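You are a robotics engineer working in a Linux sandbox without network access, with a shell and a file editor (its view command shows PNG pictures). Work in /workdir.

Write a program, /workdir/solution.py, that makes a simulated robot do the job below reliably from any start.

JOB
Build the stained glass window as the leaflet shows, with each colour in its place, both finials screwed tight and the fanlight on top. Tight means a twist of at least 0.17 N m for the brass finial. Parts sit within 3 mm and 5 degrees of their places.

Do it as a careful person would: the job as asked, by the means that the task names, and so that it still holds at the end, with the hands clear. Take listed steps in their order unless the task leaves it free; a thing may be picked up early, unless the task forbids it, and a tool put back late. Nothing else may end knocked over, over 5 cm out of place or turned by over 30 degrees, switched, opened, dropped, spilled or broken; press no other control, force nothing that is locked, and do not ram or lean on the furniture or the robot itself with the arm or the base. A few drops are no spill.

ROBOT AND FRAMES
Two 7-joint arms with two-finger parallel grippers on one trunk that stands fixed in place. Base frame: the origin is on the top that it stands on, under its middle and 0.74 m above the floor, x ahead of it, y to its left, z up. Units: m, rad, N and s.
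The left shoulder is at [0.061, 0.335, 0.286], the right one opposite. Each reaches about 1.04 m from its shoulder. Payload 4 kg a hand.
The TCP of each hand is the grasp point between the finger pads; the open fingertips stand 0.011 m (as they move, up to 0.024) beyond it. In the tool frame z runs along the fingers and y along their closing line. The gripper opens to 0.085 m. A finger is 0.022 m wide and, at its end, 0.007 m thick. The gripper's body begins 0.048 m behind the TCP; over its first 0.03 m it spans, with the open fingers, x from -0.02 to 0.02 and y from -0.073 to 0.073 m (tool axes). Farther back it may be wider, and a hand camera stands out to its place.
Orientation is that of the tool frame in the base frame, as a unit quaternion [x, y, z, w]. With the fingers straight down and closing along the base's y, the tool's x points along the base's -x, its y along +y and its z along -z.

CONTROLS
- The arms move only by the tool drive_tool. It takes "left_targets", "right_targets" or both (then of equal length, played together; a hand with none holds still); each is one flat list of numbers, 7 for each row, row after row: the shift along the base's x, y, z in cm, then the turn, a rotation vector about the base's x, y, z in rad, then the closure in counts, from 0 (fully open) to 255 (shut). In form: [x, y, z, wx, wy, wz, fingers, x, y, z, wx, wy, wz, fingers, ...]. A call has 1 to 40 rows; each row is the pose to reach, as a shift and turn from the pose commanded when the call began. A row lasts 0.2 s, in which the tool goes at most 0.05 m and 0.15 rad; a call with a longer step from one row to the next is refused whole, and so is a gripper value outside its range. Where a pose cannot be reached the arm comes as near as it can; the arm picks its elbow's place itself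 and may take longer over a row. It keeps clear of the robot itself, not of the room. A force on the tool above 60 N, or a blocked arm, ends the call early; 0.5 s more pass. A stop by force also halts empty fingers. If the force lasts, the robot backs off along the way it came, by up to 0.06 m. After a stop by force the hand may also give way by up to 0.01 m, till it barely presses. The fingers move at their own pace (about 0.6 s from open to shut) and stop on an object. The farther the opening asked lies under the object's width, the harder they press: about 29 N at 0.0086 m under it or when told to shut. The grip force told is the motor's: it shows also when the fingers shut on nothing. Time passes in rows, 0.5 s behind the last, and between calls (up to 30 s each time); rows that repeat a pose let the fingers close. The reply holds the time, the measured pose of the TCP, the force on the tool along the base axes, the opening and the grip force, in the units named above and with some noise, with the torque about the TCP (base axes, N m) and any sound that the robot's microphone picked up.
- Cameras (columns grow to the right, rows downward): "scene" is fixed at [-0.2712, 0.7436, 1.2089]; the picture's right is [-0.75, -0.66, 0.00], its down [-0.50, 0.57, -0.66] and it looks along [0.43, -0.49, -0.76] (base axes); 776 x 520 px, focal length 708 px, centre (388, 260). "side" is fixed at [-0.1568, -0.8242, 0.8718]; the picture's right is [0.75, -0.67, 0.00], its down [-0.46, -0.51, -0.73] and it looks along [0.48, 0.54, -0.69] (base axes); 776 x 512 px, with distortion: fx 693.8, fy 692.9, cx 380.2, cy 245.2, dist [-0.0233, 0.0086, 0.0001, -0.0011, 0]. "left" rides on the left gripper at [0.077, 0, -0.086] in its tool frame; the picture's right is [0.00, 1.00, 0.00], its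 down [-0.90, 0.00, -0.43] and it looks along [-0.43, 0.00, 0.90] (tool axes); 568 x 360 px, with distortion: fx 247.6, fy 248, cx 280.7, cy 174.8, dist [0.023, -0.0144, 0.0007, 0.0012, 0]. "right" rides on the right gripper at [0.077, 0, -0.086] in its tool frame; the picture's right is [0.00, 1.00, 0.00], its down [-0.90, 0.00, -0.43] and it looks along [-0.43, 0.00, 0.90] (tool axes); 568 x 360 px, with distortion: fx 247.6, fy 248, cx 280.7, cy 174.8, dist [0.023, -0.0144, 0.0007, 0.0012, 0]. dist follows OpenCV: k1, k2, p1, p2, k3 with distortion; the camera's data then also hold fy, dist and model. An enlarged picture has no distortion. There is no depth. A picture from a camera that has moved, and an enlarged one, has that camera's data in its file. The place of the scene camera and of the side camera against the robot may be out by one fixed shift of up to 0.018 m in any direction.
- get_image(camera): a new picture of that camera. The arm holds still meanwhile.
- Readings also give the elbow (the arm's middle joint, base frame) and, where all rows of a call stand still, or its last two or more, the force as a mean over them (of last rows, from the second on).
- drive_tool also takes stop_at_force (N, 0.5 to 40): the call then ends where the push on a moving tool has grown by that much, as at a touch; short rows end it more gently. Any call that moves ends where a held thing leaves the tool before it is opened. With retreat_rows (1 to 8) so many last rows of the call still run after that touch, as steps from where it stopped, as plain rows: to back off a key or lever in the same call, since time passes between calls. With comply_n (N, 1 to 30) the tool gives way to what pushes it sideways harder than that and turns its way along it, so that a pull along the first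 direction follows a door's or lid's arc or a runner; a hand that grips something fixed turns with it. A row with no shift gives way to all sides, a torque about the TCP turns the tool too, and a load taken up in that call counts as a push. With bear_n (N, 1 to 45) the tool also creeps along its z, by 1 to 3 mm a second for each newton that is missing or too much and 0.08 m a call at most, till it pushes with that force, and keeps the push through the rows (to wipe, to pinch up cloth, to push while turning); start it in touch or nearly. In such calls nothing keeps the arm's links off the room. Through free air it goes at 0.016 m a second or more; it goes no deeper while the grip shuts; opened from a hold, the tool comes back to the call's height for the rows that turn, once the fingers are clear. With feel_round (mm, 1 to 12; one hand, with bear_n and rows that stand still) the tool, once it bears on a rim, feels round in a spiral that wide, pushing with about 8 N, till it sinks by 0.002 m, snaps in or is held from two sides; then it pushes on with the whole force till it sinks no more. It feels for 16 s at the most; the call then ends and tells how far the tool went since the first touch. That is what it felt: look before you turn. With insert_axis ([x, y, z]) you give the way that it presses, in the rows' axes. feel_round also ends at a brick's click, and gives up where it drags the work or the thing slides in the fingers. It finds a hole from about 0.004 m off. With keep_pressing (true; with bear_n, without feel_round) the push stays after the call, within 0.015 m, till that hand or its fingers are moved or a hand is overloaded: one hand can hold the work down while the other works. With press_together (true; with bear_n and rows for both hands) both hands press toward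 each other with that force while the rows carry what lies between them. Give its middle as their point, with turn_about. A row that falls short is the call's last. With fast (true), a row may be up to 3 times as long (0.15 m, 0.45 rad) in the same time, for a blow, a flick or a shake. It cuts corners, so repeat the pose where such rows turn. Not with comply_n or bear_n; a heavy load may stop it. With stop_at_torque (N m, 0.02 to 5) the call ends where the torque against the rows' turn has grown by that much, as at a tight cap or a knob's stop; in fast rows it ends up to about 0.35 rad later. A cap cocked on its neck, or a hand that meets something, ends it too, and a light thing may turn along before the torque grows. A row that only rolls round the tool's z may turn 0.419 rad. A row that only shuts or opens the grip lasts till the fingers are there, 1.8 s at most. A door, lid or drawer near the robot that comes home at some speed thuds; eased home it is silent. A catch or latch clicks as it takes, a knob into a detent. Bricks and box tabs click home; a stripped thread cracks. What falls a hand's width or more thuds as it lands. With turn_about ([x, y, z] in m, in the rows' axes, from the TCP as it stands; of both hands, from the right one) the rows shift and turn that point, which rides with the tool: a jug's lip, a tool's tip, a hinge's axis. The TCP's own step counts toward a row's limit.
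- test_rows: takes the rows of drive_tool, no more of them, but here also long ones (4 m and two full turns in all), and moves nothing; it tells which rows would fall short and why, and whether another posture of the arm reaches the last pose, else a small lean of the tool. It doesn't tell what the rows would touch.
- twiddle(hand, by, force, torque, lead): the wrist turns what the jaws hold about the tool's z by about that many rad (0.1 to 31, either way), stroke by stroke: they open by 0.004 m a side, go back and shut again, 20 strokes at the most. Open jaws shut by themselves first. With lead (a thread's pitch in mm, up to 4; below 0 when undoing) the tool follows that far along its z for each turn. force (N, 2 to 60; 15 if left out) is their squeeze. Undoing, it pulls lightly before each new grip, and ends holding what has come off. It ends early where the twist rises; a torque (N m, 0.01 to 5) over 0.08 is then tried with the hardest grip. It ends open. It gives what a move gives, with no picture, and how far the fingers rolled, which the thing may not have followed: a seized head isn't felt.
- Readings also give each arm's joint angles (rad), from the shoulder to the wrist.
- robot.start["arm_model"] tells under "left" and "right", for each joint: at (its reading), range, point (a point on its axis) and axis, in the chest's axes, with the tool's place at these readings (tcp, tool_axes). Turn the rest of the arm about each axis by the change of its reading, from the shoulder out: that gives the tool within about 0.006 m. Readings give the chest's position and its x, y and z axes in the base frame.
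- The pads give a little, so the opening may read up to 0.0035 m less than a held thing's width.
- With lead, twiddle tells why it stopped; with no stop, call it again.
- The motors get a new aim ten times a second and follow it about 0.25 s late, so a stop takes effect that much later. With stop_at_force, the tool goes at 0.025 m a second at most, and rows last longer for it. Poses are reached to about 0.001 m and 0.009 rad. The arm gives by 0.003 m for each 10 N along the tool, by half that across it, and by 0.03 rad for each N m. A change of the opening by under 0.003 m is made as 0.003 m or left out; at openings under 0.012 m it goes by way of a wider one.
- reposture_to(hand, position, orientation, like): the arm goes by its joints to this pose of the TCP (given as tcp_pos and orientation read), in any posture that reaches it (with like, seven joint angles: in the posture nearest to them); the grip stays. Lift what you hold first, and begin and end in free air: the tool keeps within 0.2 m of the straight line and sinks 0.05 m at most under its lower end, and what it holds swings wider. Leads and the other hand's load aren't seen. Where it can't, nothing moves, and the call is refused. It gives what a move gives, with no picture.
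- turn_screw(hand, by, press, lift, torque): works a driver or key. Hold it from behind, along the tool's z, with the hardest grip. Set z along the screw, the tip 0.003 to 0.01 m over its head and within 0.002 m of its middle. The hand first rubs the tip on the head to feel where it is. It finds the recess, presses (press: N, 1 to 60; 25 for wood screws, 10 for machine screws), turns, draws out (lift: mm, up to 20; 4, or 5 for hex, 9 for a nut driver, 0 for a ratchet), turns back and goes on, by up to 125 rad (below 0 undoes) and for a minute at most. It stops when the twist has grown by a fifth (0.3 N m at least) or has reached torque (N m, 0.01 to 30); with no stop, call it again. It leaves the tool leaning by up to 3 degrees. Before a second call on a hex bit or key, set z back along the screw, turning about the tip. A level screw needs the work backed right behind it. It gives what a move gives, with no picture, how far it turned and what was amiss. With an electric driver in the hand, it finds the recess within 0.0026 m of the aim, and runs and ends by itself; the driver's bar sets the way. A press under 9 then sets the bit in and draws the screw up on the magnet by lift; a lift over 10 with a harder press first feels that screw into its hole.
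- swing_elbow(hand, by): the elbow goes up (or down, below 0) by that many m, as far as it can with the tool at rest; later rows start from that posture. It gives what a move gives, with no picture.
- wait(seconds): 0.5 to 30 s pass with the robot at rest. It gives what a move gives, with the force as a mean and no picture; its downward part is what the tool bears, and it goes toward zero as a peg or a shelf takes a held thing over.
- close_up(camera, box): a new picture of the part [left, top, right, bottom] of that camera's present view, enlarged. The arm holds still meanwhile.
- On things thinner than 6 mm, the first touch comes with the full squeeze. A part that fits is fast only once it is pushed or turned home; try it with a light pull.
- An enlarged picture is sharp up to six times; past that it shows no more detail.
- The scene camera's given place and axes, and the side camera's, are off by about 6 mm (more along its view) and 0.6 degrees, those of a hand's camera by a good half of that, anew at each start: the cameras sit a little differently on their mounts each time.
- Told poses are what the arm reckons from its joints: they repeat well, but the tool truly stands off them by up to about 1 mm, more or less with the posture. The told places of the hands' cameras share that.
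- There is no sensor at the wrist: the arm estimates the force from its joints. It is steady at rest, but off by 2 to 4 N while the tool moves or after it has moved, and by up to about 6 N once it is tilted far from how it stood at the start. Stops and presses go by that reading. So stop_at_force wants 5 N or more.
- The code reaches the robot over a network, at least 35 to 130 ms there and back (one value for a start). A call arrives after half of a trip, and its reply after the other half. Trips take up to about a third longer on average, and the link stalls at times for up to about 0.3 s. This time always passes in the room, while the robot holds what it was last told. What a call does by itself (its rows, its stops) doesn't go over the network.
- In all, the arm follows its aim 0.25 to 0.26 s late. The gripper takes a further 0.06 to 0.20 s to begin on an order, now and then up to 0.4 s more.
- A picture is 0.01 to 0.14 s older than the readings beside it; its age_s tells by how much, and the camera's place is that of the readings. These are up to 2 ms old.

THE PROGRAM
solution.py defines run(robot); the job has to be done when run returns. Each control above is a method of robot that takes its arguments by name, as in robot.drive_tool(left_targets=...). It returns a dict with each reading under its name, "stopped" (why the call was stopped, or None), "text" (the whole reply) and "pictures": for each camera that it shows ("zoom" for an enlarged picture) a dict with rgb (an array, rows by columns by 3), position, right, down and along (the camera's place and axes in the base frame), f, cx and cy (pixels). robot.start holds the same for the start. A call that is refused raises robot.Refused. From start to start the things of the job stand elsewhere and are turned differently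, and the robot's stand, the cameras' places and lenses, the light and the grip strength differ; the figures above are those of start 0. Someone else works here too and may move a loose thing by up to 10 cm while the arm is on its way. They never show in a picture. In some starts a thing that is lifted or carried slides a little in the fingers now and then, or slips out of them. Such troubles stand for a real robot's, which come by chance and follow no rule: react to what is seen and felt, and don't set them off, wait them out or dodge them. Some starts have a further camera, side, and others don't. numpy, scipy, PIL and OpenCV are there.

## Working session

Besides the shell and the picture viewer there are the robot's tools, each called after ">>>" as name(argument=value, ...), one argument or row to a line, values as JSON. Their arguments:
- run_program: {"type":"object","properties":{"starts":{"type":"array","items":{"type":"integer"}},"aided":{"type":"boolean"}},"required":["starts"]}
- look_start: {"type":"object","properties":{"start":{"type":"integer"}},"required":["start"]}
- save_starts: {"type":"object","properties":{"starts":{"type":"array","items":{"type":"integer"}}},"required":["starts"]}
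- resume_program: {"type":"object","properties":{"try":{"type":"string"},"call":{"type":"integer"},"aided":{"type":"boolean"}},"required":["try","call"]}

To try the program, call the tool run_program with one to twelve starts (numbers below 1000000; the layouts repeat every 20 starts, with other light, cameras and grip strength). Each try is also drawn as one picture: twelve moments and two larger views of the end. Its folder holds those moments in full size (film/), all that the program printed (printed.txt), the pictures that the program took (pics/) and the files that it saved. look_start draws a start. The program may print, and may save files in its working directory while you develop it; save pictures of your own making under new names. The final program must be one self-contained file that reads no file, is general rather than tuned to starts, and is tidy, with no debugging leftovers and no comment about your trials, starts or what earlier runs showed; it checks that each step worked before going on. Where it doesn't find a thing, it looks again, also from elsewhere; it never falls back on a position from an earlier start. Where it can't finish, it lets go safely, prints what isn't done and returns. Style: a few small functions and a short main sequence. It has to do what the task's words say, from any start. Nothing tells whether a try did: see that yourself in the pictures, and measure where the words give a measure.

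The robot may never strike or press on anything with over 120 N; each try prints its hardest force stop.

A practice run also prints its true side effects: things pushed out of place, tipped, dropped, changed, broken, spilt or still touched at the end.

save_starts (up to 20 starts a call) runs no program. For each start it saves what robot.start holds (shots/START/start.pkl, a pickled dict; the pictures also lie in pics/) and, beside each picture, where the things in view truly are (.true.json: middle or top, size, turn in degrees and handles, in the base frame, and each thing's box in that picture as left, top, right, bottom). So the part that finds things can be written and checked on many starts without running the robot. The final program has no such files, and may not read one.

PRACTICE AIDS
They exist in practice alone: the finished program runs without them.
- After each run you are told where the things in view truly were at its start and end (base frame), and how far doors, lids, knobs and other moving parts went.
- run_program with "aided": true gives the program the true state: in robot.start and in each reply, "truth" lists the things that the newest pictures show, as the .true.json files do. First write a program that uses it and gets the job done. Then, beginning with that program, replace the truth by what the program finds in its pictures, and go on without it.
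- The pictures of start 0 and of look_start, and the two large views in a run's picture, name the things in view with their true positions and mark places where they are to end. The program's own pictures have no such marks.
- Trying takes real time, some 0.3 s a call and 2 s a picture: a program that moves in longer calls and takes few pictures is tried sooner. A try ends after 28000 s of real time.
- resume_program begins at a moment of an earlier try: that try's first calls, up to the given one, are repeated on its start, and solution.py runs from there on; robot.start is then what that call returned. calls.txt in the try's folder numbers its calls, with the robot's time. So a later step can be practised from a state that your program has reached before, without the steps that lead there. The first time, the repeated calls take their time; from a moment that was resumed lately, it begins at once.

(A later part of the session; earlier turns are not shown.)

```bash
cd /workdir && ls && wc -l src/*.py && cat src/6_plan.py
```

```text
__pycache__
ba.py
dev.py
exp
geo.py
m1.py
m2.py
mk
mont.py
old
pics
pl
pr
py
runs
see.py
shots
sm
solution.py
src
start0
tmp
vlog.py
  121 src/1_geometry.py
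  185 src/2_vision.py
  237 src/3_search.py
  157 src/4_arm.py
  184 src/5_bench.py
  200 src/6_plan.py
  300 src/7_act.py
 1384 total


# ---------------------------------------------------------------- choosing a grip

# contact: where the pads meet the part, as a tool frame in its axes; width: the part's there; opening: the fingers' beforehand
Grip = namedtuple("Grip", "contact width opening")
# hand: the pose that takes the part; held: the part's pose in that hand; goal: the pose that the part is brought to
Plan = namedtuple("Plan", "arm part grip hand held goal purpose")
HOVER = shift(z=-70)
ENTRY = {"bar": SILL_TOP, "pane": POST_TOP, "rail": 206, "finial": 204, "fanlight": 204}      # where a part meets its place


def grips(width, spots, leans, across=np.eye(4), slack=16):
    """Grips at (y, z) spots of a part, leaned about the closing line, which is the x axis of across."""
    return [Grip(shift(0, *spot) @ across @ turn(x=lean * sign) @ hand_pose((0, 0, 0), yaw), width, min(width + slack, 85))
            for lean in leans for spot in spots for sign in {1, -1 if lean else 1} for yaw in (90, 270)]


SIDEWAYS = (90, 70, 110)
BUILDING = {"bar": grips(18, [(0, 152)], (0, 15)), "pane": grips(6, [(0, 38)], (0, 15, 30, 45, 55)),
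            "rail": grips(24, [(y, 15) for y in (0, 30, -30, 60, -60)], (0,)), "finial": grips(24, [(0, 18)], (0,)),
            "fanlight": grips(6, [(y, 68) for y in (0, 25, -25)], (0, 15), slack=40)}
ENDWISE = [grip for askew, aside, way in itertools.product((0, 20, -20, 40, -40), (0, 5, -5), (90, -90))
           for grip in grips(39, [(0, 19.6)], (0,), turn(x=way) @ turn(z=90 + askew) @ shift(y=aside), slack=12)]
FALLEN = {"bar": [grip for across in (np.eye(4), turn(z=90)) for grip in grips(18, [(0, z) for z in (90, 65, 40, 125, 155)], SIDEWAYS, across)],
          "pane": grips(50, [(0, 13)], SIDEWAYS + (130, 145), turn(z=90)), "finial": grips(24, [(0, 18)], SIDEWAYS + (125, 135, 55, 150, 165)),
          "rail": [grip for a in (90, -90) for grip in grips(24, [(65, 12), (-65, 12)], (0, 20), turn(y=a))]
          + grips(24, [(60, 4), (-60, 4)], (135, 125, 150)),
          "fanlight": [grip for y, width in ((49, 79), (56, 74)) for a in (90, -90)
                       for grip in grips(width, [(y, width / 2), (-y, width / 2)], (0, 25), turn(y=a))]}
RAISING = grips(24, [(0, 18)], (45, 35, 55))      # from these a lying finial can be stood up
LAID = {"finial": [shift(z=12.5) @ turn(x=tip) @ shift(z=-19) for tip in (-90, 90, 130)],
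        "bar": [shift(y=-90 * way, z=9) @ turn(x=-90 * way) @ turn(z=roll) for way in (-1, 1) for roll in (0, 90)]}


def grasp(grip, depth=12.0):
    """A part's pose in a hand whose fingertips reach so far past the contact."""
    return inv(grip.contact @ shift(z=depth - fingertip(grip.width)))


def take(part, pose, grip, tilt):
    """The hand's pose for a grip, and the part's pose in that hand; None where the fingers can't get at it.

    On the table the fingers close along a line with the given tilt, and turn the part square to it.
    """
    if part.kind == "fanlight" and part.bearer is None and pose[2, 2] > 0.97:      # the closing fingers stand it up
        pose = turned(pose, Rotation.align_vectors([(0, 0, 1)], [pose[:3, 2]])[0])
    contact, depth = pose @ grip.contact, 12.0
    if part.bearer is None:
        closing = contact[:3, 1]
        if abs(closing[2]) > 0.6 or contact[2, 2] > -0.5:
            return None
        contact = turned(contact, Rotation.align_vectors([closing * (1, 1, 0)], [closing])[0]) @ turn(x=tilt)
        room = contact[2, 3] - np.abs(contact[2, :2]) @ (11, grip.width / 2 + 10) - part.bottom - 1
        depth = min(depth, room / -contact[2, 2])
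    return (contact @ shift(z=depth - fingertip(grip.width)), grasp(grip, depth)) if depth > 1 else None


def free_spots(bench, arm):
    """Places on the bare table beside the frame."""
    return [carry(bench.frame.pose, (x, y * arm.side, 0)) for x in (130, -120, 195) for y in (60, -30, 130)]


def resting_spots(bench, arm, part):
    """Where a part may be set down, but not for the third time: on a free spot, or a finial right where it lies."""
    spots = free_spots(bench, arm) + [np.array([*part.middle[:2], max(part.bottom, 0)])] * (part.kind == "finial")
    return [spot for spot in spots if sum(norm(plan.goal[:3, 3] - spot) < 40 for plan in bench.tried) < 2]


def release_pose(bench, arm, place, grip):
    """The lowest pose over its place to which a pane can be brought; from there it slides down its grooves."""
    for rise in range(0, int(POST_TOP - 20 - place.local[2, 3]), 5):
        if bench.clear(arm, [hand_at(place.pose @ shift(z=rise) @ inv(grasp(grip)), grip.opening)], 1):
            return place.pose @ shift(z=rise)


def held_out(arm, grip, kind, meeting):
    """The pose in which one hand offers a part to the other, both leaning toward their own sides."""
    giving, taking = grip.contact[:3, 2], BUILDING[kind][0].contact[:3, 2]
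    rotation = Rotation.align_vectors([(0, 0, -1), (0, -arm.side, 0)], [giving + taking, giving - taking])[0]
    return pose_of(meeting, rotation) @ shift(*-BUILDING[kind][0].contact[:3, 3])


def can_be_taken_over(bench, plan):
    """Whether the other hand can get at a part where it is held out."""
    taker, giving = bench.other(plan.arm), hand_at(plan.goal @ inv(plan.held), plan.grip.width)
    hands = ((plan.goal @ inv(grasp(grip)), grip.opening) for grip in BUILDING[plan.part.kind])
    return any(taker.may_reach(hand) and taker.may_reach(hand @ HOVER) and separation(hand_at(hand, width), giving) > 6 for hand, width in hands)


def to_build(bench, arm, place):
    """Grips that build a part in, each with the poses that the part may be brought to."""
    if place.kind != "pane":
        return [(grip, [place.pose], "build") for grip in BUILDING[place.kind]]
    found = [(grip, [release_pose(bench, arm, place, grip)], "build") for grip in BUILDING["pane"]]
    return sorted((option for option in found if option[1][0] is not None), key=lambda option: option[1][0][2, 3])


def to_raise(bench, arm, place):
    """Grips by which a lying finial is stood up, or any other lying part is offered to the other hand."""
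    if place.kind == "finial":
        return [(grip, [turn(z=yaw) for yaw in range(0, 360, 45)], "set down") for grip in RAISING]
    meetings = carry(bench.frame.pose, [(150, 0, 200), (150, 0, 300), (60, 0, 360)])
    return [(grip, [held_out(arm, grip, place.kind, meeting)], "hand over") for meeting in meetings for grip in FALLEN[place.kind]]


def to_move(bench, arm, place):
    """Grips by which a part that lies badly is laid down anew."""
    return [(grip, [turn(z=90 - 90 * arm.side) @ pose], "set down")
            for choice in (FALLEN[place.kind], ENDWISE * (place.kind == "finial")) for pose in LAID.get(place.kind, []) for grip in choice]


def free_arms(bench, parts):
    """The arms that hold nothing, the one on the parts' side first."""
    return sorted((arm for arm in bench.arms if not arm.held), key=lambda arm: -arm.side * sum(part.middle[1] for part in parts))


def can_take(bench, arm, part, grip, hand, margin=1.5):
    """Whether a hand has room, with a margin, to come to a part and close on it."""
    if not (arm.may_reach(hand) and arm.may_reach(hand @ HOVER)):
        return False
    bodies = [hand_at(hand @ shift(z=-back), grip.opening) for back in (0, 20, 45, 70)] + [hand_at(hand, grip.width)]
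    return bench.clear(arm, bodies, margin, part) and separation(bodies[0], part) >= 1


def can_bring(bench, plan):
    """Whether the hand and the part have room where it is brought."""
    arm, part, last = plan.arm, plan.part, plan.goal @ inv(plan.held)
    if not arm.may_reach(last):
        return False
    if plan.purpose != "build" and not bench.clear(arm, [hand_at(pose, plan.grip.opening) for pose in (last, last @ HOVER)], 15, part):
        return False
    if plan.purpose in ("set down", "hand over") and not bench.clear(arm, [Part(part.kind, shift(z=5) @ plan.goal)], 25, part):
        return False
    return plan.purpose != "hand over" or can_be_taken_over(bench, plan)


def effort(plan):
    """A measure of how far a plan moves and turns the hand, and how near it takes the wrist to its stops."""
    last = plan.goal @ inv(plan.held)
    way, spin = gap(plan.hand, last)
    return norm(way) + np.degrees(norm(spin)) + sum(4 * max(abs(plan.arm.posture(pose)[2] - 175) - 100, 0) for pose in (plan.hand, last))


def carries(bench, place, parts, tight=False):
    """The ways of carrying one of the parts nearer to a place, the most direct ones first.

    In a tight spot the fingers barely open, and may brush something.
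    """
    stages = [(1, (0,), to_build), *itertools.product([None], ((0,), (20, -20)), (to_build, to_raise, to_move))]
    for (poses, tilts, options), arm in itertools.product(stages, free_arms(bench, parts)):      # at first a part keeps its facing
        for (grip, goals, purpose), part in itertools.product(options(bench, arm, place), parts):
            grip = grip._replace(opening=grip.width + 8) if tight else grip
            taken = filter(None, (take(part, pose, grip, tilt) for pose in twins(part, 30)[:poses] for tilt in tilts))
            taken = [(hand, held) for hand, held in taken if can_take(bench, arm, part, grip, hand, -4 if tight else 1.5)]
            if taken and purpose == "set down":
                goals = [shift(*spot) @ goal for spot in resting_spots(bench, arm, part) for goal in goals]
            yield from sorted((Plan(arm, part, grip, hand, held, goal, purpose) for goal in goals for hand, held in taken), key=effort)


def drags(bench, parts):
    """The ways of drawing a flat-lying part toward a free spot, with the shut fingertips on its top."""
    for part in (part for part in parts if part.kind != "finial"):
        top, grip = np.array([*part.middle[:2], carry(part.pose, part.shape.corners)[:, 2].max() + 8]), Grip(None, 0, 0)
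        ways = sorted(((spot - top)[:2] for arm in bench.arms for spot in free_spots(bench, arm) if top[2] < 45), key=norm)
        for arm, (x, y), yaw in itertools.product(free_arms(bench, [part]), (way / norm(way) for way in ways), (90, 270, 180)):
            hand = shift(*top) @ turn(-15 * y, 15 * x) @ hand_pose((0, 0, fingertip(0)), yaw)
            if can_take(bench, arm, part, grip, hand) and \
                    all(bench.clear(arm, [Part(part.kind, shift(far * x, far * y, 5) @ part.pose)], far / 4, part) for far in (20, 55)):
                yield Plan(arm, part, grip, hand, inv(hand) @ part.pose, shift(55 * x, 55 * y) @ part.pose, "drag")


def in_reach(bench, plan):
    """Whether the arm, from where it is, has a way to the part and on with it."""
    arm, part, last = plan.arm, plan.part, plan.goal @ inv(plan.held)
    bench.use(arm)
    lifted, over = shift(z=40) @ plan.hand, shift(z=max(ENTRY[part.kind] - plan.goal[2, 3], 0) * (plan.purpose == "build") + 30) @ last
    coming = next(bench.routes(arm, arm.aim, plan.hand @ HOVER, plan.grip.opening), None)
    going = coming and next(bench.routes(arm, lifted, over, plan.grip.width, None if part.bearer else (part, plan.held)), None)
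    return bool(going) and arm.reaches(*coming, plan.hand, lifted, *going, last, last @ shift(z=-40))


def first_plan(bench, place, parts):
    """The best plan with room and reach.

    Where the first few are out of reach, the arms take a fresh posture. Failing any, the part is drawn out
    into the open; then a way that failed twice will do, and last a tight spot.
    """
    def failures(plan):
        return sum(norm(gap(old.hand, plan.hand)[0]) < 15 and angle(old.hand[:3, 2], plan.hand[:3, 2]) < 8 for old in bench.tried)

    usual = itertools.tee(carries(bench, place, parts), 3)
    for plans, allowed, count in ((usual[0], 1, 12), (usual[1], 1, 150), (drags(bench, parts), 1, 30),
                                  (usual[2], 99, 50), (carries(bench, place, parts, tight=True), 2, 100)):
        for plan in itertools.islice((plan for plan in plans if failures(plan) <= allowed and can_bring(bench, plan)), count):
            if in_reach(bench, plan):
                return plan
        for arm in free_arms(bench, parts):
            bench.withdraw(arm)
    raise Mishap(f"no {place} is found within reach")
```

```bash
cd /workdir && cat src/7_act.py && cat tmp/t82.py
```

```text
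# ---------------------------------------------------------------- handling parts

ENGAGED = {"bar": 12, "pane": 15, "rail": 21, "finial": 2.5, "fanlight": 5}      # by how much a part has to go past its entry
# How freely a part's pose between the pads is fitted, in mm and degrees. The camera can't tell how low the fanlight hangs.
PLAY = {"bar": (0.5, 0.4, 6, 0.15, 0.2, 0.3), "pane": (0.5, 0.7, 6, 0.7, 0.3, 0.3), "finial": (0.3, 0.7, 6, 2, 0.3, 0.3),
        "rail": (0.02, 0.02, 6, 0.02, 0.02, 0.02), "slot": (2, 4, 1, 0.02, 0.02, 0.02), "fanlight": (0.3, 1, 0.02, 0.02, 0.1, 0.1)}
# Where a part can be stood beside its place: how far across, how far toward the middle, and how high.
RIM = {"bar": (0, 18, SILL_TOP), "rail": (8, 0, 206), "finial": (0, 20, RAIL_TOP), "fanlight": (6, 0, 204)}
TIGHT = 0.25      # N m
NUDGES = [(0, 0), (0, 1), (0, -1), (-1, 0), (1, 0), (-1, 1), (-1, -1), (1, 1), (1, -1), (0, 2), (0, -2)]


def look_round(bench, plan):
    """Pictures of a part from both sides and from where the hand sets out to take it."""
    arm, hover, views = plan.arm, plan.hand @ HOVER, []
    arm.open(plan.grip.opening)
    out = max(carry(inv(hover) @ plan.part.pose, plan.part.shape.corners)[:, 0].max() - 55, 0)      # to see a long part's end
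    beside = (hover @ shift(x, y, -z) for x, y in ((out, 90), (0, -90), (out, -90), (60 + out, 0), (-60, 0)) for z in (25, 80))
    beside = (pose for pose in beside if arm.may_reach(pose) and bench.clear(arm, [hand_at(pose, arm.width)], 12))
    for pose in beside:
        if len(views) < 2 and all(norm(view.told[:3, 3] - carry(pose, (77, 0, -86))) > 70 for view in views) and bench.go(arm, pose):
            views.append(arm.look())
    bench.travel(arm, hover, plan.hand)
    return views + [arm.look()]


def square_up(bench, bar):
    """Turns a bar in its holder square to the row of holders, which tells its turn better than its outline does."""
    row = [thing.middle[:2] for thing in bench.fixtures if thing.shape is HOLDERS["bar"]]
    if len(row) > 1 and bar.pose[2, 2] > 0.98 and norm(row - bar.middle[:2], axis=1).min() < 6:
        x, y, _ = inv(bar.pose)[:3, :2] @ max((a - b for a, b in itertools.combinations(row, 2)), key=norm)
        if abs(x) < 0.2 * abs(y):
            bar.put(bar.pose @ turn(z=-np.degrees(x / y)), None)


def inspect(bench, place, parts):
    """Picks out a part for a place and makes sure of where and what it is; returns the plan for it."""
    plan, views = first_plan(bench, place, parts), []
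    part = plan.part
    try:
        for _ in range(3):
            views += look_round(bench, plan)
            rough, quality = part.local, identify(part, views, bench.in_sight(plan.arm))
            if quality < 0.55 and bench.tried and bench.overview:      # close up, shade can blur an outline
                part.local = rough
                quality = identify(part, views + bench.overview, bench.in_sight(plan.arm)) + 0.1
            if quality < 0.4:
                break
            if part.kind == "bar" and not part.bearer:
                square_up(bench, part)
            before, plan = plan, first_plan(bench, place, [part])
            way, spin = gap(before.hand, plan.hand)
            if norm(way) < 10 and norm(spin) < 0.15:
                break
    finally:
        bench.tried.append(plan)
    if quality < 0.55:
        raise Mishap(f"the {part} is not where it was")
    if part.colour and glass_colour(part, views, bench.loose) not in (part.colour, None):
        raise Mishap(f"the {part} is of another colour")
    return plan


def release(arm):
    """Opens the fingers, at first just a little so that the part settles between them, and draws them back."""
    part, arm.held, width = arm.held, None, arm.width
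    if part.bearer is arm:
        part.put(part.pose, None)
    arm.open(width + 4)
    arm.open(width + 16)
    arm.move(arm.aim @ HOVER)


def get_round(arm, plan):
    """Brings the open fingers round a part; tells whether they got far enough."""
    def gets_to(goal):
        return not arm.feel(goal, 6) or norm(gap(arm.pose, goal)[0]) < 6

    if hand_at(plan.hand, plan.grip.width).bottom > plan.part.bottom + 2:
        return gets_to(plan.hand)
    if gets_to(shift(z=12) @ plan.hand) and arm.touch(shift(z=-8) @ plan.hand):      # feel for the ground
        arm.follow(shift(z=1 + fingertip(plan.grip.width) - fingertip(arm.width)) @ arm.aim)      # closing fingers reach farther
    contact = plan.hand @ plan.held @ plan.grip.contact
    return hand_at(arm.aim, plan.grip.width).bottom < contact[2, 3] + 0.5


def pick(bench, plan, lift):
    """Grips a part and lifts it by so much, or takes it over from the other hand; tells whether it did."""
    arm, part, width = plan.arm, plan.part, plan.grip.width
    arm.open(plan.grip.opening)
    bench.travel(arm, plan.hand @ HOVER, plan.hand)
    if not get_round(arm, plan):
        arm.follow(arm.aim @ HOVER)
        bench.tried.append(plan)
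        return False
    arm.open(0)
    if abs(arm.width - width) > max(4.5, width / 7):
        raise Mishap(f"the fingers missed the {part}")
    giver, off = part.bearer, carry(inv(plan.hand), arm.pose[:3, 3]) * (1, 0, 1)
    part.bearer, part.local, arm.held = arm, shift(*-off) @ plan.held, part
    part.home = None if giver else part.pose
    if giver:
        release(giver)
        bench.withdraw(giver)
        return True
    if part.kind == "bar" and part.pose[2, 2] > 0.98:      # a twisted tenon jams, and would lift the tray
        arm.follow(*[shift(*part.middle) @ turn(z=yaw) @ shift(*-part.middle) @ arm.aim for yaw in (2, -2, 0)])
    arm.follow(shift(z=lift) @ arm.aim)
    return True


def see_held(bench, arm, view):
    """Measures how a part sits in the hand, as it may have slid down in the fingers; tells whether it sits straight."""
    part, slot, height = arm.held, Part("slot", arm.held.local, arm), arm.held.middle[2]
    if part.kind == "rail" and fit(slot, [view], [], PLAY["slot"], reach=7) > 0.5:
        part.local = slot.local
    pads = carry(inv(part.local), (0, 0, fingertip(arm.width) - 12))
    poses = [shift(z=-slide) @ part.pose for slide in ((0,) if part.kind == "fanlight" else (0, 5, 10, 15))]
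    seen = any(best_fit(part, poses, [view], behind, PLAY[part.kind], pivot=pads, reach=4) > 0.3 for behind in (bench.in_sight(arm), []))
    # A pane that slides far in a leaning grip turns as well, which doesn't show edge-on.
    return seen and not (part.kind == "pane" and arm.pose[2, 2] > -0.99 and height - part.middle[2] > 7)


def set_down(bench, arm, goal):
    """Lowers the held part until it stands, and lets go."""
    bench.travel(arm, shift(z=40) @ goal @ inv(arm.held.local))
    arm.feel(shift(z=-7) @ goal @ inv(arm.held.local), 12)
    release(arm)


def drag(bench, plan):
    """Bears on a lying part with the shut fingertips and draws it along."""
    arm, part = plan.arm, plan.part
    bench.travel(arm, plan.hand @ HOVER, plan.hand)
    arm.feel(plan.hand @ shift(z=20), 20)
    arm.move(plan.goal @ inv(part.pose) @ arm.aim, bear_n=8)
    arm.follow(arm.aim @ HOVER)
    bench.withdraw(arm)
    part.put(plan.goal, None)


def look_at_window(bench, arm, hand, *onward):
    """Takes a picture from beside the window, abreast of a pose of the hand, and measures the frame in it."""
    distance = (115, 100, 80)[len(bench.tried) % 3]      # another one for each try
    aside = bench.frame.pose[:3, 0] * (-distance if bench.frame.pose[0, 3] > 330 else distance)
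    try:
        bench.travel(arm, shift(*aside) @ hand, *onward)
    except Mishap:
        bench.travel(arm, shift(*-aside) @ hand, *onward)
    view = arm.look()
    if fit(bench.frame, [view], bench.in_sight(arm), (1.5, 0.3, 0.2, 0.02, 0.02, 0.2), reach=4) < 0.4:
        raise Mishap("the frame is not where it was")
    return view


def leaning(bench, place, view):
    """How far the mouth of a place is off, as the bars beside a pane lean or the rail sits with its play."""
    off, slot = np.zeros(3), Part("slot", shift(z=POST_TOP), bench.frame)
    if place.kind == "fanlight" and fit(slot, [view], [view.arm.held], (1, 1.5, 0.02, 0.02, 0.02, 0.3), reach=3) > 0.6:
        off = slot.local[:3, 3] * (1, 1, 0)
    for bar in bench.built:
        if place.kind == "pane" and bar.kind == "bar" and abs(bar.local[1, 3] - place.local[1, 3]) < PITCH:
            seen = Part("bar", bar.local, bench.frame)
            fit(seen, [view], [thing for thing in bench.in_sight(view.arm) if thing is not bar],
                (0.1, 0.1, 0.1, 1, 1, 0.1), pivot=(0, 0, 15), reach=4)
            off += carry(seen.local - bar.local, (0, 0, 174)) * (0.5, 0.5, 0)
    return off


def sound(arm, rim):
    """Stands the held part on the rim of its place, where the hand should be at this pose, to tell how low it hangs."""
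    arm.follow(shift(z=28) @ rim)
    hang = arm.pose[2, 3] + 0.5 - rim[2, 3] if arm.feel(shift(z=-15) @ rim, 19) else 0
    arm.follow(shift(z=18) @ arm.aim)
    if hang > 20:
        raise Mishap(f"the {arm.held} meets something over its place")
    arm.held.put(shift(z=-hang) @ arm.held.pose, arm)


def lower_in(bench, arm, place, goal, nudge):
    """Measures, then feels the held part into its place; tells whether it went in."""
    def hand(x, y, z):
        return bench.frame.pose @ shift(x, place.local[1, 3] + y, z) @ inv(arm.held.local)

    entry, final = ENTRY[place.kind], (inv(bench.frame.pose) @ goal)[2, 3]
    view = look_at_window(bench, arm, hand(0, 0, entry + 30), hand(0, 0, entry + 30), hand(0, 0, final))
    if not see_held(bench, arm, view):
        raise Mishap(f"the {place} sits askew in the fingers")
    x, y, _ = leaning(bench, place, view)
    if place.kind in RIM:
        across, inward, level = RIM[place.kind]
        sound(arm, hand(x + across, y - np.copysign(inward, place.local[1, 3]), level))
    else:
        arm.follow(hand(x, y, entry + 28))
    for dx, dy in np.array(NUDGES) * nudge:
        arm.follow(hand(x + dx, y + dy, entry + 8))
        if place.kind != "pane":
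            arm.touch(hand(x + dx, y + dy, final - 12))
        elif not arm.touch(hand(x + dx, y + dy, max(final, entry - 30))):
            arm.touch(hand(0, 0, final))
        if (inv(bench.frame.pose) @ arm.held.pose)[2, 3] < entry - ENGAGED[place.kind]:
            return True
        arm.follow(shift(z=8) @ arm.aim)
    arm.follow(hand(x, y, entry + 30))
    return False


def screw_on(arm):
    """Turns the held finial down its stud; tells whether it came tight."""
    for _ in range(7):
        why = arm.twiddle(31, TIGHT)
        if "torque asked for" in why:
            arm.twiddle(0.7, TIGHT + 0.1)      # as firm as the pads allow, since the wrist's reading is coarse
            return True
        if "nothing" in why:
            break
    return False


def is_filled(bench, arm, place):
    """Looks whether a part sits in a place."""
    hand = hand_pose(carry(bench.frame.pose, (0, place.local[1, 3], 320 if place.kind in ("finial", "fanlight") else 260)), 90)
    hand = min((hand, turned(hand, Rotation.from_euler("z", np.pi))), key=lambda pose: norm(gap(arm.aim, pose)[1]))
    return sits(bench, place, [look_at_window(bench, arm, hand)], 0.3 if place.kind == "finial" else 0.45)


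def install(bench, plan, place):
    """Takes a part to its place and makes sure that it sits there."""
    arm = plan.arm
    on_stud = place.kind == "finial" and norm(plan.part.middle - place.middle) < 12
    if not pick(bench, plan, 0 if on_stud else 40):
        return
    if not on_stud and not any(lower_in(bench, arm, place, plan.goal, nudge) for nudge in (1.5, 2.2, 1.0)):
        raise Mishap(f"the {place} does not go in")
    fast = place.kind != "finial" or screw_on(arm)
    release(arm)
    if not (fast and is_filled(bench, arm, place)):
        raise Mishap(f"the {place} does not sit in its place")
    bench.accept(place)


def advance(bench, place):
    """One pick and place toward filling a place."""
    parts = [part for part in bench.loose if str(part) == str(place)]
    parts = [part for part in parts if part.bearer] or \
            [part for part in parts if min(separation(part, place), separation(part, bench.frame)) < 5] or parts      # those in the way first
    plan, bench.overview = inspect(bench, place, parts), []
    if plan.purpose == "build":
        install(bench, plan, place)
    elif plan.purpose == "drag":
        drag(bench, plan)
    elif pick(bench, plan, 40):
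        if plan.purpose == "set down":
            set_down(bench, plan.arm, plan.goal)
        else:
            bench.travel(plan.arm, plan.goal @ inv(plan.held))


def put_away(bench, arm):
    """Sets the held part back where it was taken from, else on a free spot, else straight down."""
    part = arm.held
    goals = [shift(*spot - (*part.middle[:2], part.bottom)) @ part.pose for spot in free_spots(bench, arm)]
    for goal in goals if part.home is None else [part.home] + goals:
        with contextlib.suppress(Mishap):
            return set_down(bench, arm, goal)
        if arm.width < 2:
            return None
    arm.touch(shift(z=-part.bottom - 4) @ arm.aim)
    return release(arm)


def let_go(bench):
    """Puts down whatever the hands hold, and takes them away."""
    for arm in sorted(bench.arms, key=lambda arm: bool(arm.held)):
        if arm.held and arm.width > 2:
            put_away(bench, arm)
        arm.held = None
        arm.open(max(arm.width, 22))
        bench.withdraw(arm)
        arm.open(85)


def build(robot):
    bench, mishaps, stale = Bench(robot), 0, True
    while bench.open_places and mishaps < 25 and len(bench.tried) < 15:
        try:
            if stale:
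                let_go(bench)
                survey(bench, 40 * bool(mishaps) + mishaps)
                stale = False
            else:
                advance(bench, bench.open_places[0])
        except (Mishap, robot.Refused) as mishap:
            print(mishap)
            stale, mishaps = True, mishaps + 1
    with contextlib.suppress(Mishap, robot.Refused):
        let_go(bench)
    print("Not done: " + ", ".join(map(str, bench.open_places)) if bench.open_places else "The window is built.")
from dev import *
import time
def mk(fx=380,fy=20,n=16):
    b=Bench(FakeRobot()); b.frame.local=shift(fx,fy,0); b.leaflet=Part('leaflet',shift(528,-403,0))
    for _ in range(n): b.built.append(b.open_places.pop(0))
    b.loose=[Part('fanlight',shift(495,310,8))]
    b.fixtures+=[Part('holder',shift(390,y,0),shape=HOLDERS['bar']) for y in (250,310,370)]+[Part('holder',shift(495,310,0),shape=HOLDERS['fanlight'])]
    for a in b.arms: a.rest=hand_pose((300,620*a.side,430),180); a.pose=a.aim=a.rest; a.park=lambda:True
    return b
def fin(x,y,z,yaw,tip=90): return Part('finial',shift(x,y,z)@turn(z=yaw)@turn(x=tip)@shift(z=-19.6))
if __name__=='__main__':
  for x,y,z,tip in [(250,364,20,90),(325,222,20,90),(286,36,12,90),(209,-18,12,90),(490,70,12,126),(308,-40,12,126),(442,0,12,90)]:
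    for yaw in (0,60,90,180,250):
        b=mk(); p=fin(x,y,z,yaw,tip); b.loose.append(p); out=[]; t=time.time()
        try:
            for _ in range(5):
                pl=first_plan(b,b.open_places[0],[p]); b.tried.append(pl)
                if pl.purpose=='build': break
                last=pl.goal@inv(pl.held)
                going=next(b.routes(pl.arm,shift(z=40)@pl.hand,shift(z=40)@last,pl.grip.width,(p,pl.held)),[last])
                out.append('%s%d d%.0f up%.1f h%.0f'%(pl.arm.name[0],pl.grip.width,norm(Part('finial',pl.goal).middle-p.middle),pl.goal[2,2],max(q[2,3] for q in going)))
                p.put(pl.goal,None); straighten(p)
        except Mishap as e: out.append(str(e))
        print((x,y,tip,yaw),' | '.join(out),'%.0fs'%(time.time()-t))
```

```bash
cd /workdir && cat src/4_arm.py src/5_bench.py
```

```text
# ---------------------------------------------------------------- arms

WRIST = (0, 0, -310)      # in the tool frame


class Mishap(Exception):
    """Something isn't as expected, and the table has to be looked over anew."""


def hand_pose(position, yaw, pitch=0.0):
    """Fingers down, then leaned away from the camera by pitch; at yaw 0 the camera is on the robot's side."""
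    return shift(*position) @ turn(z=yaw) @ turn(y=180 - pitch)


def fingertip(width):
    """How far the fingertips stand beyond the TCP at an opening."""
    return 24 - 13 * (width / 85) ** 2


def fingers(width, margin=0.0):
    """The moving solids of a gripper in its tool frame."""
    inner, tip, solids = width / 2, fingertip(width), []
    for side in (-1, 1):
        def cut(z, x, near, far):
            return box(x + margin, (side * (near - margin / 3), side * (far + margin)), (z,))
        solids += [np.vstack([cut(tip + margin / 3, 11, inner, inner + 7), cut(tip - 40, 11, inner, inner + 15)]),
                   np.vstack([cut(tip - 40, 11, inner, inner + 15), cut(tip - 54, 19.5, inner, inner + 22),
                              cut(-60, 19.5, inner / 3, 55 + inner / 3), cut(-78, 19.5, 0, 65 + inner / 5)])]
    return solids


@functools.cache
def hand_shape(width):
    """A gripper at an opening, with its camera and the wrist behind it."""
    camera = np.vstack([carry(shift(77, 0, -86) @ turn(y=-25.5), box(26, 26, (-32, 3))), box((30, 40), 15, (-135, -120))])
    return Shape(*fingers(width), box(20, 36, (-78, -48)), lathe((39, -78), (39, -140)),
                 lathe((48, -140), (60, -370)), camera, spacing=6)


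def hand_at(pose, width):
    return Part("hand", pose, shape=hand_shape(round(width)))


class Arm:
    def __init__(self, robot, name):
        self.robot, self.name, self.side = robot, name, 1 if name == "left" else -1
        self.shoulder = np.array([61.0, 335.0 * self.side, 286.0])
        self.camera_error, self.closure, self.held = np.eye(4), 0, None
        self.read(robot.start)
        self.aim = self.pose

    def read(self, reply):
        position, orientation = (reply[f"{self.name}_{key}"] for key in ("tcp_pos", "orientation"))
        self.pose = pose_of(1000 * np.array(position), Rotation.from_quat(orientation))
        self.width, self.joints = 1000 * reply[self.name + "_grip_width"], reply[self.name + "_joint angles"]
        self.elbow = 1000 * np.array(reply[self.name + "_elbow"])
        return reply

    def rows(self, poses):
        steps = [gap(self.aim, pose) for pose in poses]
        return {self.name + "_targets": [float(n) for way, spin in steps for n in (*way / 10, *spin, self.closure)]}

    def posture(self, pose):
        """For a pose: how far the wrist is from the shoulder, its bearing, and how far the hand is wound on."""
        wrist = carry(pose, WRIST) - self.shoulder
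        bearing = np.degrees(np.arctan2(wrist[1], wrist[0]))
        return norm(wrist), bearing, (np.degrees(np.arctan2(-pose[0, 1], pose[1, 1])) - bearing) % 360

    def may_reach(self, pose):
        """Whether a pose is in reach with the elbow up, and not so far across that the arm must dodge the trunk."""
        distance, bearing, winding = self.posture(pose)
        return 240 < distance < 740 and 5 < winding < 350 and bearing * self.side > -70

    def way(self, start, goal, height, upright=False):
        """Up to a height, across and down, with the hand turning the way round that the wrist allows."""
        first, last = (shift(z=max(height - pose[2, 3], 0)) @ pose for pose in (start, goal))
        yaw = sum(self.posture(last)[1:]) - sum(self.posture(first)[1:])
        half = Rotation.from_euler("z", yaw / 2, degrees=True)
        way, spin = gap(turned(first, half), turned(last, half.inv()))
        middle = shift(*way / 2) @ turned(first, Rotation.from_rotvec(spin / 2) * half)
        if upright:
            middle = turned(middle, Rotation.align_vectors([(0, 0, -1)], [middle[:3, 2]])[0])
        return [first, *[middle] * int(upright or abs(yaw) > 150), last, goal]

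    def reaches(self, *path):
        for stride in (1, 1.5, 2.2, 3.3, 5, 8):
            poses = [pose for a, b in zip((self.aim, *path), path) for pose in between(a, b, 40 * stride, 0.13 * stride)]
            if len(poses) <= 40:
                break
        try:
            return "every row is in reach" in self.robot.test_rows(**self.rows(poses))["text"]
        except self.robot.Refused:
            return False

    def move(self, goal, **options):
        """Goes straight to a pose; tells whether something stopped it on the way."""
        poses = between(self.aim, goal, 40, 0.13)
        reply = self.read(self.robot.drive_tool(**self.rows(poses), **options))
        short = bool(reply["stopped"] or "out of reach" in reply["text"])
        self.aim = self.pose if short else goal
        if self.held and self.width < 2:
            raise Mishap(f"the {self.held} slipped out of the fingers")
        return short

    def touch(self, goal, force=7):
        """Goes gently toward a pose; tells whether it met something."""
        return self.move(goal, stop_at_force=force)

    def feel(self, goal, within):
        """Like touch, but tries on where it stops early, as one stop alone can be a jolt in the force reading."""
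        return self.touch(goal) and (norm(gap(self.pose, goal)[0]) < within or self.touch(goal))

    def follow(self, *path):
        for pose in path:
            way, spin = gap(self.aim, pose)
            if (norm(way) > 0.2 or norm(spin) > 0.002) and self.move(pose) and self.touch(pose, 10):
                raise Mishap(f"the {self.name} arm was held up on its way")

    def open(self, width):
        """Sets the opening; 0 grips."""
        self.closure = max(round(255 - 3 * width), 0)
        self.read(self.robot.drive_tool(**self.rows([self.aim])))

    def twiddle(self, by, torque):
        """Screws in what is between the fingers; returns why it stopped."""
        reply = self.read(self.robot.twiddle(hand=self.name, by=by, force=15, torque=torque, lead=1.0))
        self.aim = self.pose
        return reply["stopped"] or ""

    def park(self):
        """Rises and stands aside with the elbow up, over the table if laden; tells whether it got there."""
        rest = hand_pose((400, 300 * self.side, 450) if self.held else (300, 620 * self.side, 430), 180)
        for via in (self.aim[:2, 3], (480, 200 * self.side), (480, 420 * self.side)):
            if norm(gap(self.pose, rest)[0]) > 10:
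                self.move(shift(*via - self.aim[:2, 3], max(rest[2, 3] - self.aim[2, 3], 0)) @ self.aim)
                with contextlib.suppress(self.robot.Refused):
                    reply = self.read(self.robot.reposture_to(
                        hand=self.name, position=(rest[:3, 3] / 1000).tolist(), like=[-0.6, 0.2, 0.0, 1.25, 0.0, 1.7, 0.8],
                        orientation=Rotation.from_matrix(rest[:3, :3]).as_quat().tolist()))
                    self.aim = self.pose if reply["stopped"] else rest
        return norm(gap(self.pose, rest)[0]) <= 10

    def raise_elbow(self):
        """Brings the elbow back over the line from shoulder to wrist, where the forearm is clear of everything."""
        normal = np.cross(self.elbow - self.shoulder, carry(self.pose, WRIST) - self.shoulder)
        if abs(normal[2]) > 0.4 * norm(normal):
            with contextlib.suppress(self.robot.Refused):
                self.read(self.robot.swing_elbow(hand=self.name, by=0.3))

    def is_wound_up(self):
        """Whether the upper arm's joints have drifted round."""
        return abs(self.joints[0]) > 2 or abs(self.joints[2]) > 1.5

    def look(self):
        return View(self.robot.get_image(camera=self.name)["pictures"][self.name], self)


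# ---------------------------------------------------------------- the table

PATTERN = (("red", "blue", "blue", "red"), ("yellow", "green", "green", "yellow"), ("blue", "red", "red", "blue"))
ROBOT = Shape(lathe((65, 0), (65, 700)), *[lathe(*rings, y=y) + (60, 0, 0) for y in (-335, 335)
                                           for rings in (((50, 0), (50, 200)), ((75, 200), (75, 360)))], spacing=12)
HOLDERS = {"bar": Shape(box(14, 14, (0, 22)), spacing=8), "pane": Shape(box(8, 40, (0, 18)), spacing=8),
           "fanlight": Shape(box(8, 70, (0, 16)), spacing=8)}


def places(frame):
    """The parts of the finished window, in the leaflet's order."""
    spots = [("bar", PITCH * k, 6, None) for k in (-1, 0, 1)]
    spots += [("pane", PITCH * (k - 1.5), SILL_TOP + 50 * row, colour)
              for row, panes in enumerate(PATTERN) for k, colour in enumerate(panes)]
    spots += [("rail", 0, POST_TOP, None), *[("finial", POST_Y * s, RAIL_TOP, None) for s in (-1, 1)],
              ("fanlight", 0, RAIL_TOP, None)]
    return [Part(kind, shift(0, y, z), frame, colour) for kind, y, z, colour in spots]


class Bench:
    """What is known of the table: the frame, the parts built in, the loose ones and the things around."""

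    def __init__(self, robot):
        self.arms = [Arm(robot, name) for name in ("left", "right")]
        self.frame, self.leaflet = Part("frame", np.eye(4)), None
        self.open_places, self.built, self.loose = places(self.frame), [], []
        self.tried, self.overview = [], []      # the plans tried for the next place; the last survey's views while they hold
        self.fixtures = [Part("robot", np.eye(4), shape=ROBOT), Part("slab", np.eye(4), self.frame)]

    def other(self, arm):
        return self.arms[arm is self.arms[0]]

    def in_sight(self, arm):
        """What may spoil an outline in an arm's pictures."""
        other = self.other(arm)
        return list(filter(None, [self.frame, self.leaflet, *self.built, *self.loose, other.held and hand_at(other.pose, other.width)]))

    def clear(self, arm, bodies, margin, apart_from=None):
        """Whether the bodies all keep a margin from the table and the things on it."""
        things = [thing for thing in self.in_sight(arm) + self.fixtures if thing is not apart_from]
        return all(body.bottom > min(margin, 0.5) and all(separation(body, thing) > margin for thing in things) for body in bodies)

    def accept(self, place):
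        """Notes that a place is filled."""
        self.loose = [part for part in self.loose if part is not self.tried[-1].part]
        self.open_places.remove(place)
        self.built.append(place)
        self.tried.clear()

    def withdraw(self, arm):
        """Parks an arm, after a step aside where the rising hand might catch under something."""
        for margin, step in itertools.product((8, 2), np.array([(0, 0), (12, 0), (-12, 0), (0, 12), (0, -12)])):
            if self.clear(arm, (hand_at(shift(*step, z) @ arm.aim, arm.width) for z in range(0, 250, 20)), margin, arm.held):
                arm.follow(shift(*step) @ arm.aim)
                break
        return arm.park()

    def use(self, arm):
        """Makes an arm ready, and gets the other one out of the way unless it holds something out."""
        if not self.other(arm).held:
            self.withdraw(self.other(arm))
        if arm.is_wound_up():
            self.withdraw(arm)

    def routes(self, arm, start, goal, width, load=None):
        """The clear ways for a hand from one pose to another, the lowest first; load is a part and its pose in the hand."""
        def keeps(poses, margin):
            bodies = (body for pose in poses for body in [hand_at(pose, width)] + ([Part(load[0].kind, pose @ load[1])] if load else []))
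            return self.clear(arm, bodies, margin, load and load[0])

        margins = [margin for margin in (20, 8, 3) if keeps((start, goal), margin + 2)][:2] or [-2]
        detours = (False, True) if min(-start[2, 2], -goal[2, 2]) < 0.95 else (False,)
        for margin, upright, height in itertools.product(margins, detours, [0, *np.arange(max(start[2, 3], goal[2, 3]), 470, 30)]):
            path = arm.way(start, goal, height, upright)
            if keeps([pose for a, b in zip([start] + path, path) for pose in between(a, b, 25, 0.2)], margin):
                yield path

    def go(self, arm, goal, *onward):
        """Takes a hand, with what it holds, to a pose from which it can reach onward; tells whether there is a way."""
        for path in self.routes(arm, arm.aim, goal, arm.width, arm.held and (arm.held, arm.held.local)):
            if arm.reaches(*path, *onward):
                for pose in (pose for a, b in zip([arm.aim] + path, path) for pose in between(a, b, 200, 0.9)):
                    arm.follow(pose)
                    arm.raise_elbow()
                return True
        return False

    def travel(self, arm, goal, *onward):
        """Goes to a pose, if need be from a fresh posture."""
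        if arm.is_wound_up():
            self.withdraw(arm)
        if not (self.go(arm, goal, *onward) or self.withdraw(arm) and self.go(arm, goal, *onward)):
            raise Mishap(f"the {arm.name} arm has no clear way")


def sweep(arm, stray):
    """Pictures of an arm's half of the table, from places that stray from the usual ones by so many mm."""
    views, random = [], np.random.default_rng(stray)
    for k, y in enumerate(np.linspace(470 if arm.side > 0 else 570, 30, 9)):
        spot = np.array([(340, 220 if y < 230 else 150, 540)[k % 3], y * arm.side, 390]) + random.uniform(-1, 1, 3) * (stray, stray, 0)
        pose = hand_pose(spot, 180 - 90 * arm.side + random.uniform(-stray, stray) / 2, -15)
        if arm.reaches(pose):
            arm.follow(pose)
            views.append(arm.look())
    arm.park()
    return views


def line_up(arm, views):
    """Shifts a hand's camera sideways until its open fingers show as each other's mirror image."""
    def shade(points):
        pixels = np.mean([view.project(carry(view.hand, points))[0] for view in views], axis=0, dtype=np.float32)
        return cv2.remap(ground, pixels[None], None, cv2.INTER_LINEAR)

    ground = np.max([view.rgb.mean(2, dtype=np.float32) for view in views], axis=0)
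    ground, spots = np.minimum(ground, 0.8 * np.median(ground)), np.mgrid[11:12, 25:75:0.5, -8:12].reshape(3, -1).T
    off = min(np.arange(-10, 10, 0.2), key=lambda y: np.abs(shade(spots + (0, y, 0)) - shade(spots * (1, -1, 1) + (0, y, 0))).mean())
    arm.camera_error = arm.camera_error @ shift(x=-off)


def calibrate(arm, frame, views):
    """Looks at the empty frame from all round, which tells how the hand's camera really sits."""
    arm.follow(hand_pose(frame.pose[:3, 3] + (0, 100 * arm.side, 390), 180 - 90 * arm.side))
    for yaw, x, y in ((90, 100, -50), (90, -80, -50), (180, 40, 0), (270, -80, 50), (270, 100, 50)):
        arm.follow(hand_pose(frame.pose[:3, 3] + (x, y * arm.side, 290), 180 + (yaw - 180) * arm.side))
        views.append(arm.look())
    arm.park()
    own = [view for view in views if view.arm is arm]
    for reach in (9, 5, 4):
        line_up(arm, own)
        quality = fit(frame, own, [], (5, 5, 0.1, 0.02, 0.02, 2), reach=reach, arm=arm)
    return quality


def find_leaflet(views, frame):
    """Of the dark patches that might be the leaflet's drawings, takes those with white paper round them."""
    def darkness(drawings):
        sheet = carry(drawings.pose @ turn(y=30), np.mgrid[0:1, -200:201:20, 20:290:20].reshape(3, -1).T)
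        return np.median([1, *np.concatenate([sample(shade, view.project(sheet[view.shows(sheet)])[0]) for view, shade in zip(views, shades)])])

    space, shades = Space(views), [colours(view)[0] for view in views]
    space.explain(frame)
    rated = [(darkness(drawings) + 0.02 * k, Part("leaflet", drawings.pose)) for k, drawings in enumerate(space.candidates("drawings", 6))]
    return min(rated, key=lambda entry: entry[0], default=(0, None))[1]


def find_frame(bench, views):
    """Finds the frame and the leaflet anew."""
    space = Space(views)
    poses = [frame.pose @ turn(z=180 * (frame.pose[0, 0] < 0)) for _ in range(3) for frame in space.candidates("frame", 2)]
    if not poses or best_fit(bench.frame, poses, views, bench.built, (5, 5, 0.1, 0.02, 0.02, 2), reach=12) < 0.2 or \
            not bench.built and min(calibrate(arm, bench.frame, views) for arm in bench.arms) < 0.6:
        raise Mishap("the frame is not found")
    bench.leaflet = find_leaflet(views, bench.frame)
    if not bench.leaflet:
        raise Mishap("the leaflet is not found")


def sits(bench, place, views, needed):
    """Whether the views show a part sitting in a place, with the needed share of its outline."""
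    seen = Part(place.kind, place.local, bench.frame)
    quality = fit(seen, views, [bench.frame, *bench.built], (0.5, 0.5, 3, 1, 1, 0.3), reach=4)
    off = seen.middle - place.middle
    return quality > needed and norm(off[:2]) < 3 and -6 < off[2] < 3      # it can't sit too low, but may seem to from above


def survey(bench, stray):
    """Looks the table over and brings up to date where the loose parts are."""
    views = bench.overview = [view for arm in bench.arms for view in sweep(arm, stray)]
    if not bench.leaflet or fit(bench.frame, views, bench.built, (3, 3, 0.1, 0.02, 0.02, 1)) < 0.5:
        find_frame(bench, views)
    if bench.tried and bench.open_places[0].kind != "finial" and sits(bench, bench.open_places[0], views, 0.6):
        bench.accept(bench.open_places[0])
    known = [bench.frame, bench.leaflet, *bench.built]
    kept = [part for part in bench.loose if part.bearer is None and identify(part, views, known + bench.loose) > 0.6]
    wanted = Counter(place.kind for place in bench.open_places) - Counter(part.kind for part in kept)
    bench.loose = kept + find_parts(views, known + kept, wanted)
    for part in bench.loose:
        if part.kind == "pane":
            part.colour = glass_colour(part, views, bench.loose)
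        if part.kind in HOLDERS and part.pose[2, 2] > 0.98 and part.bottom > 2 and not bench.built and part not in kept:
            bench.fixtures.append(Part("holder", shift(z=-part.pose[2, 3]) @ part.pose, shape=HOLDERS[part.kind]))
```

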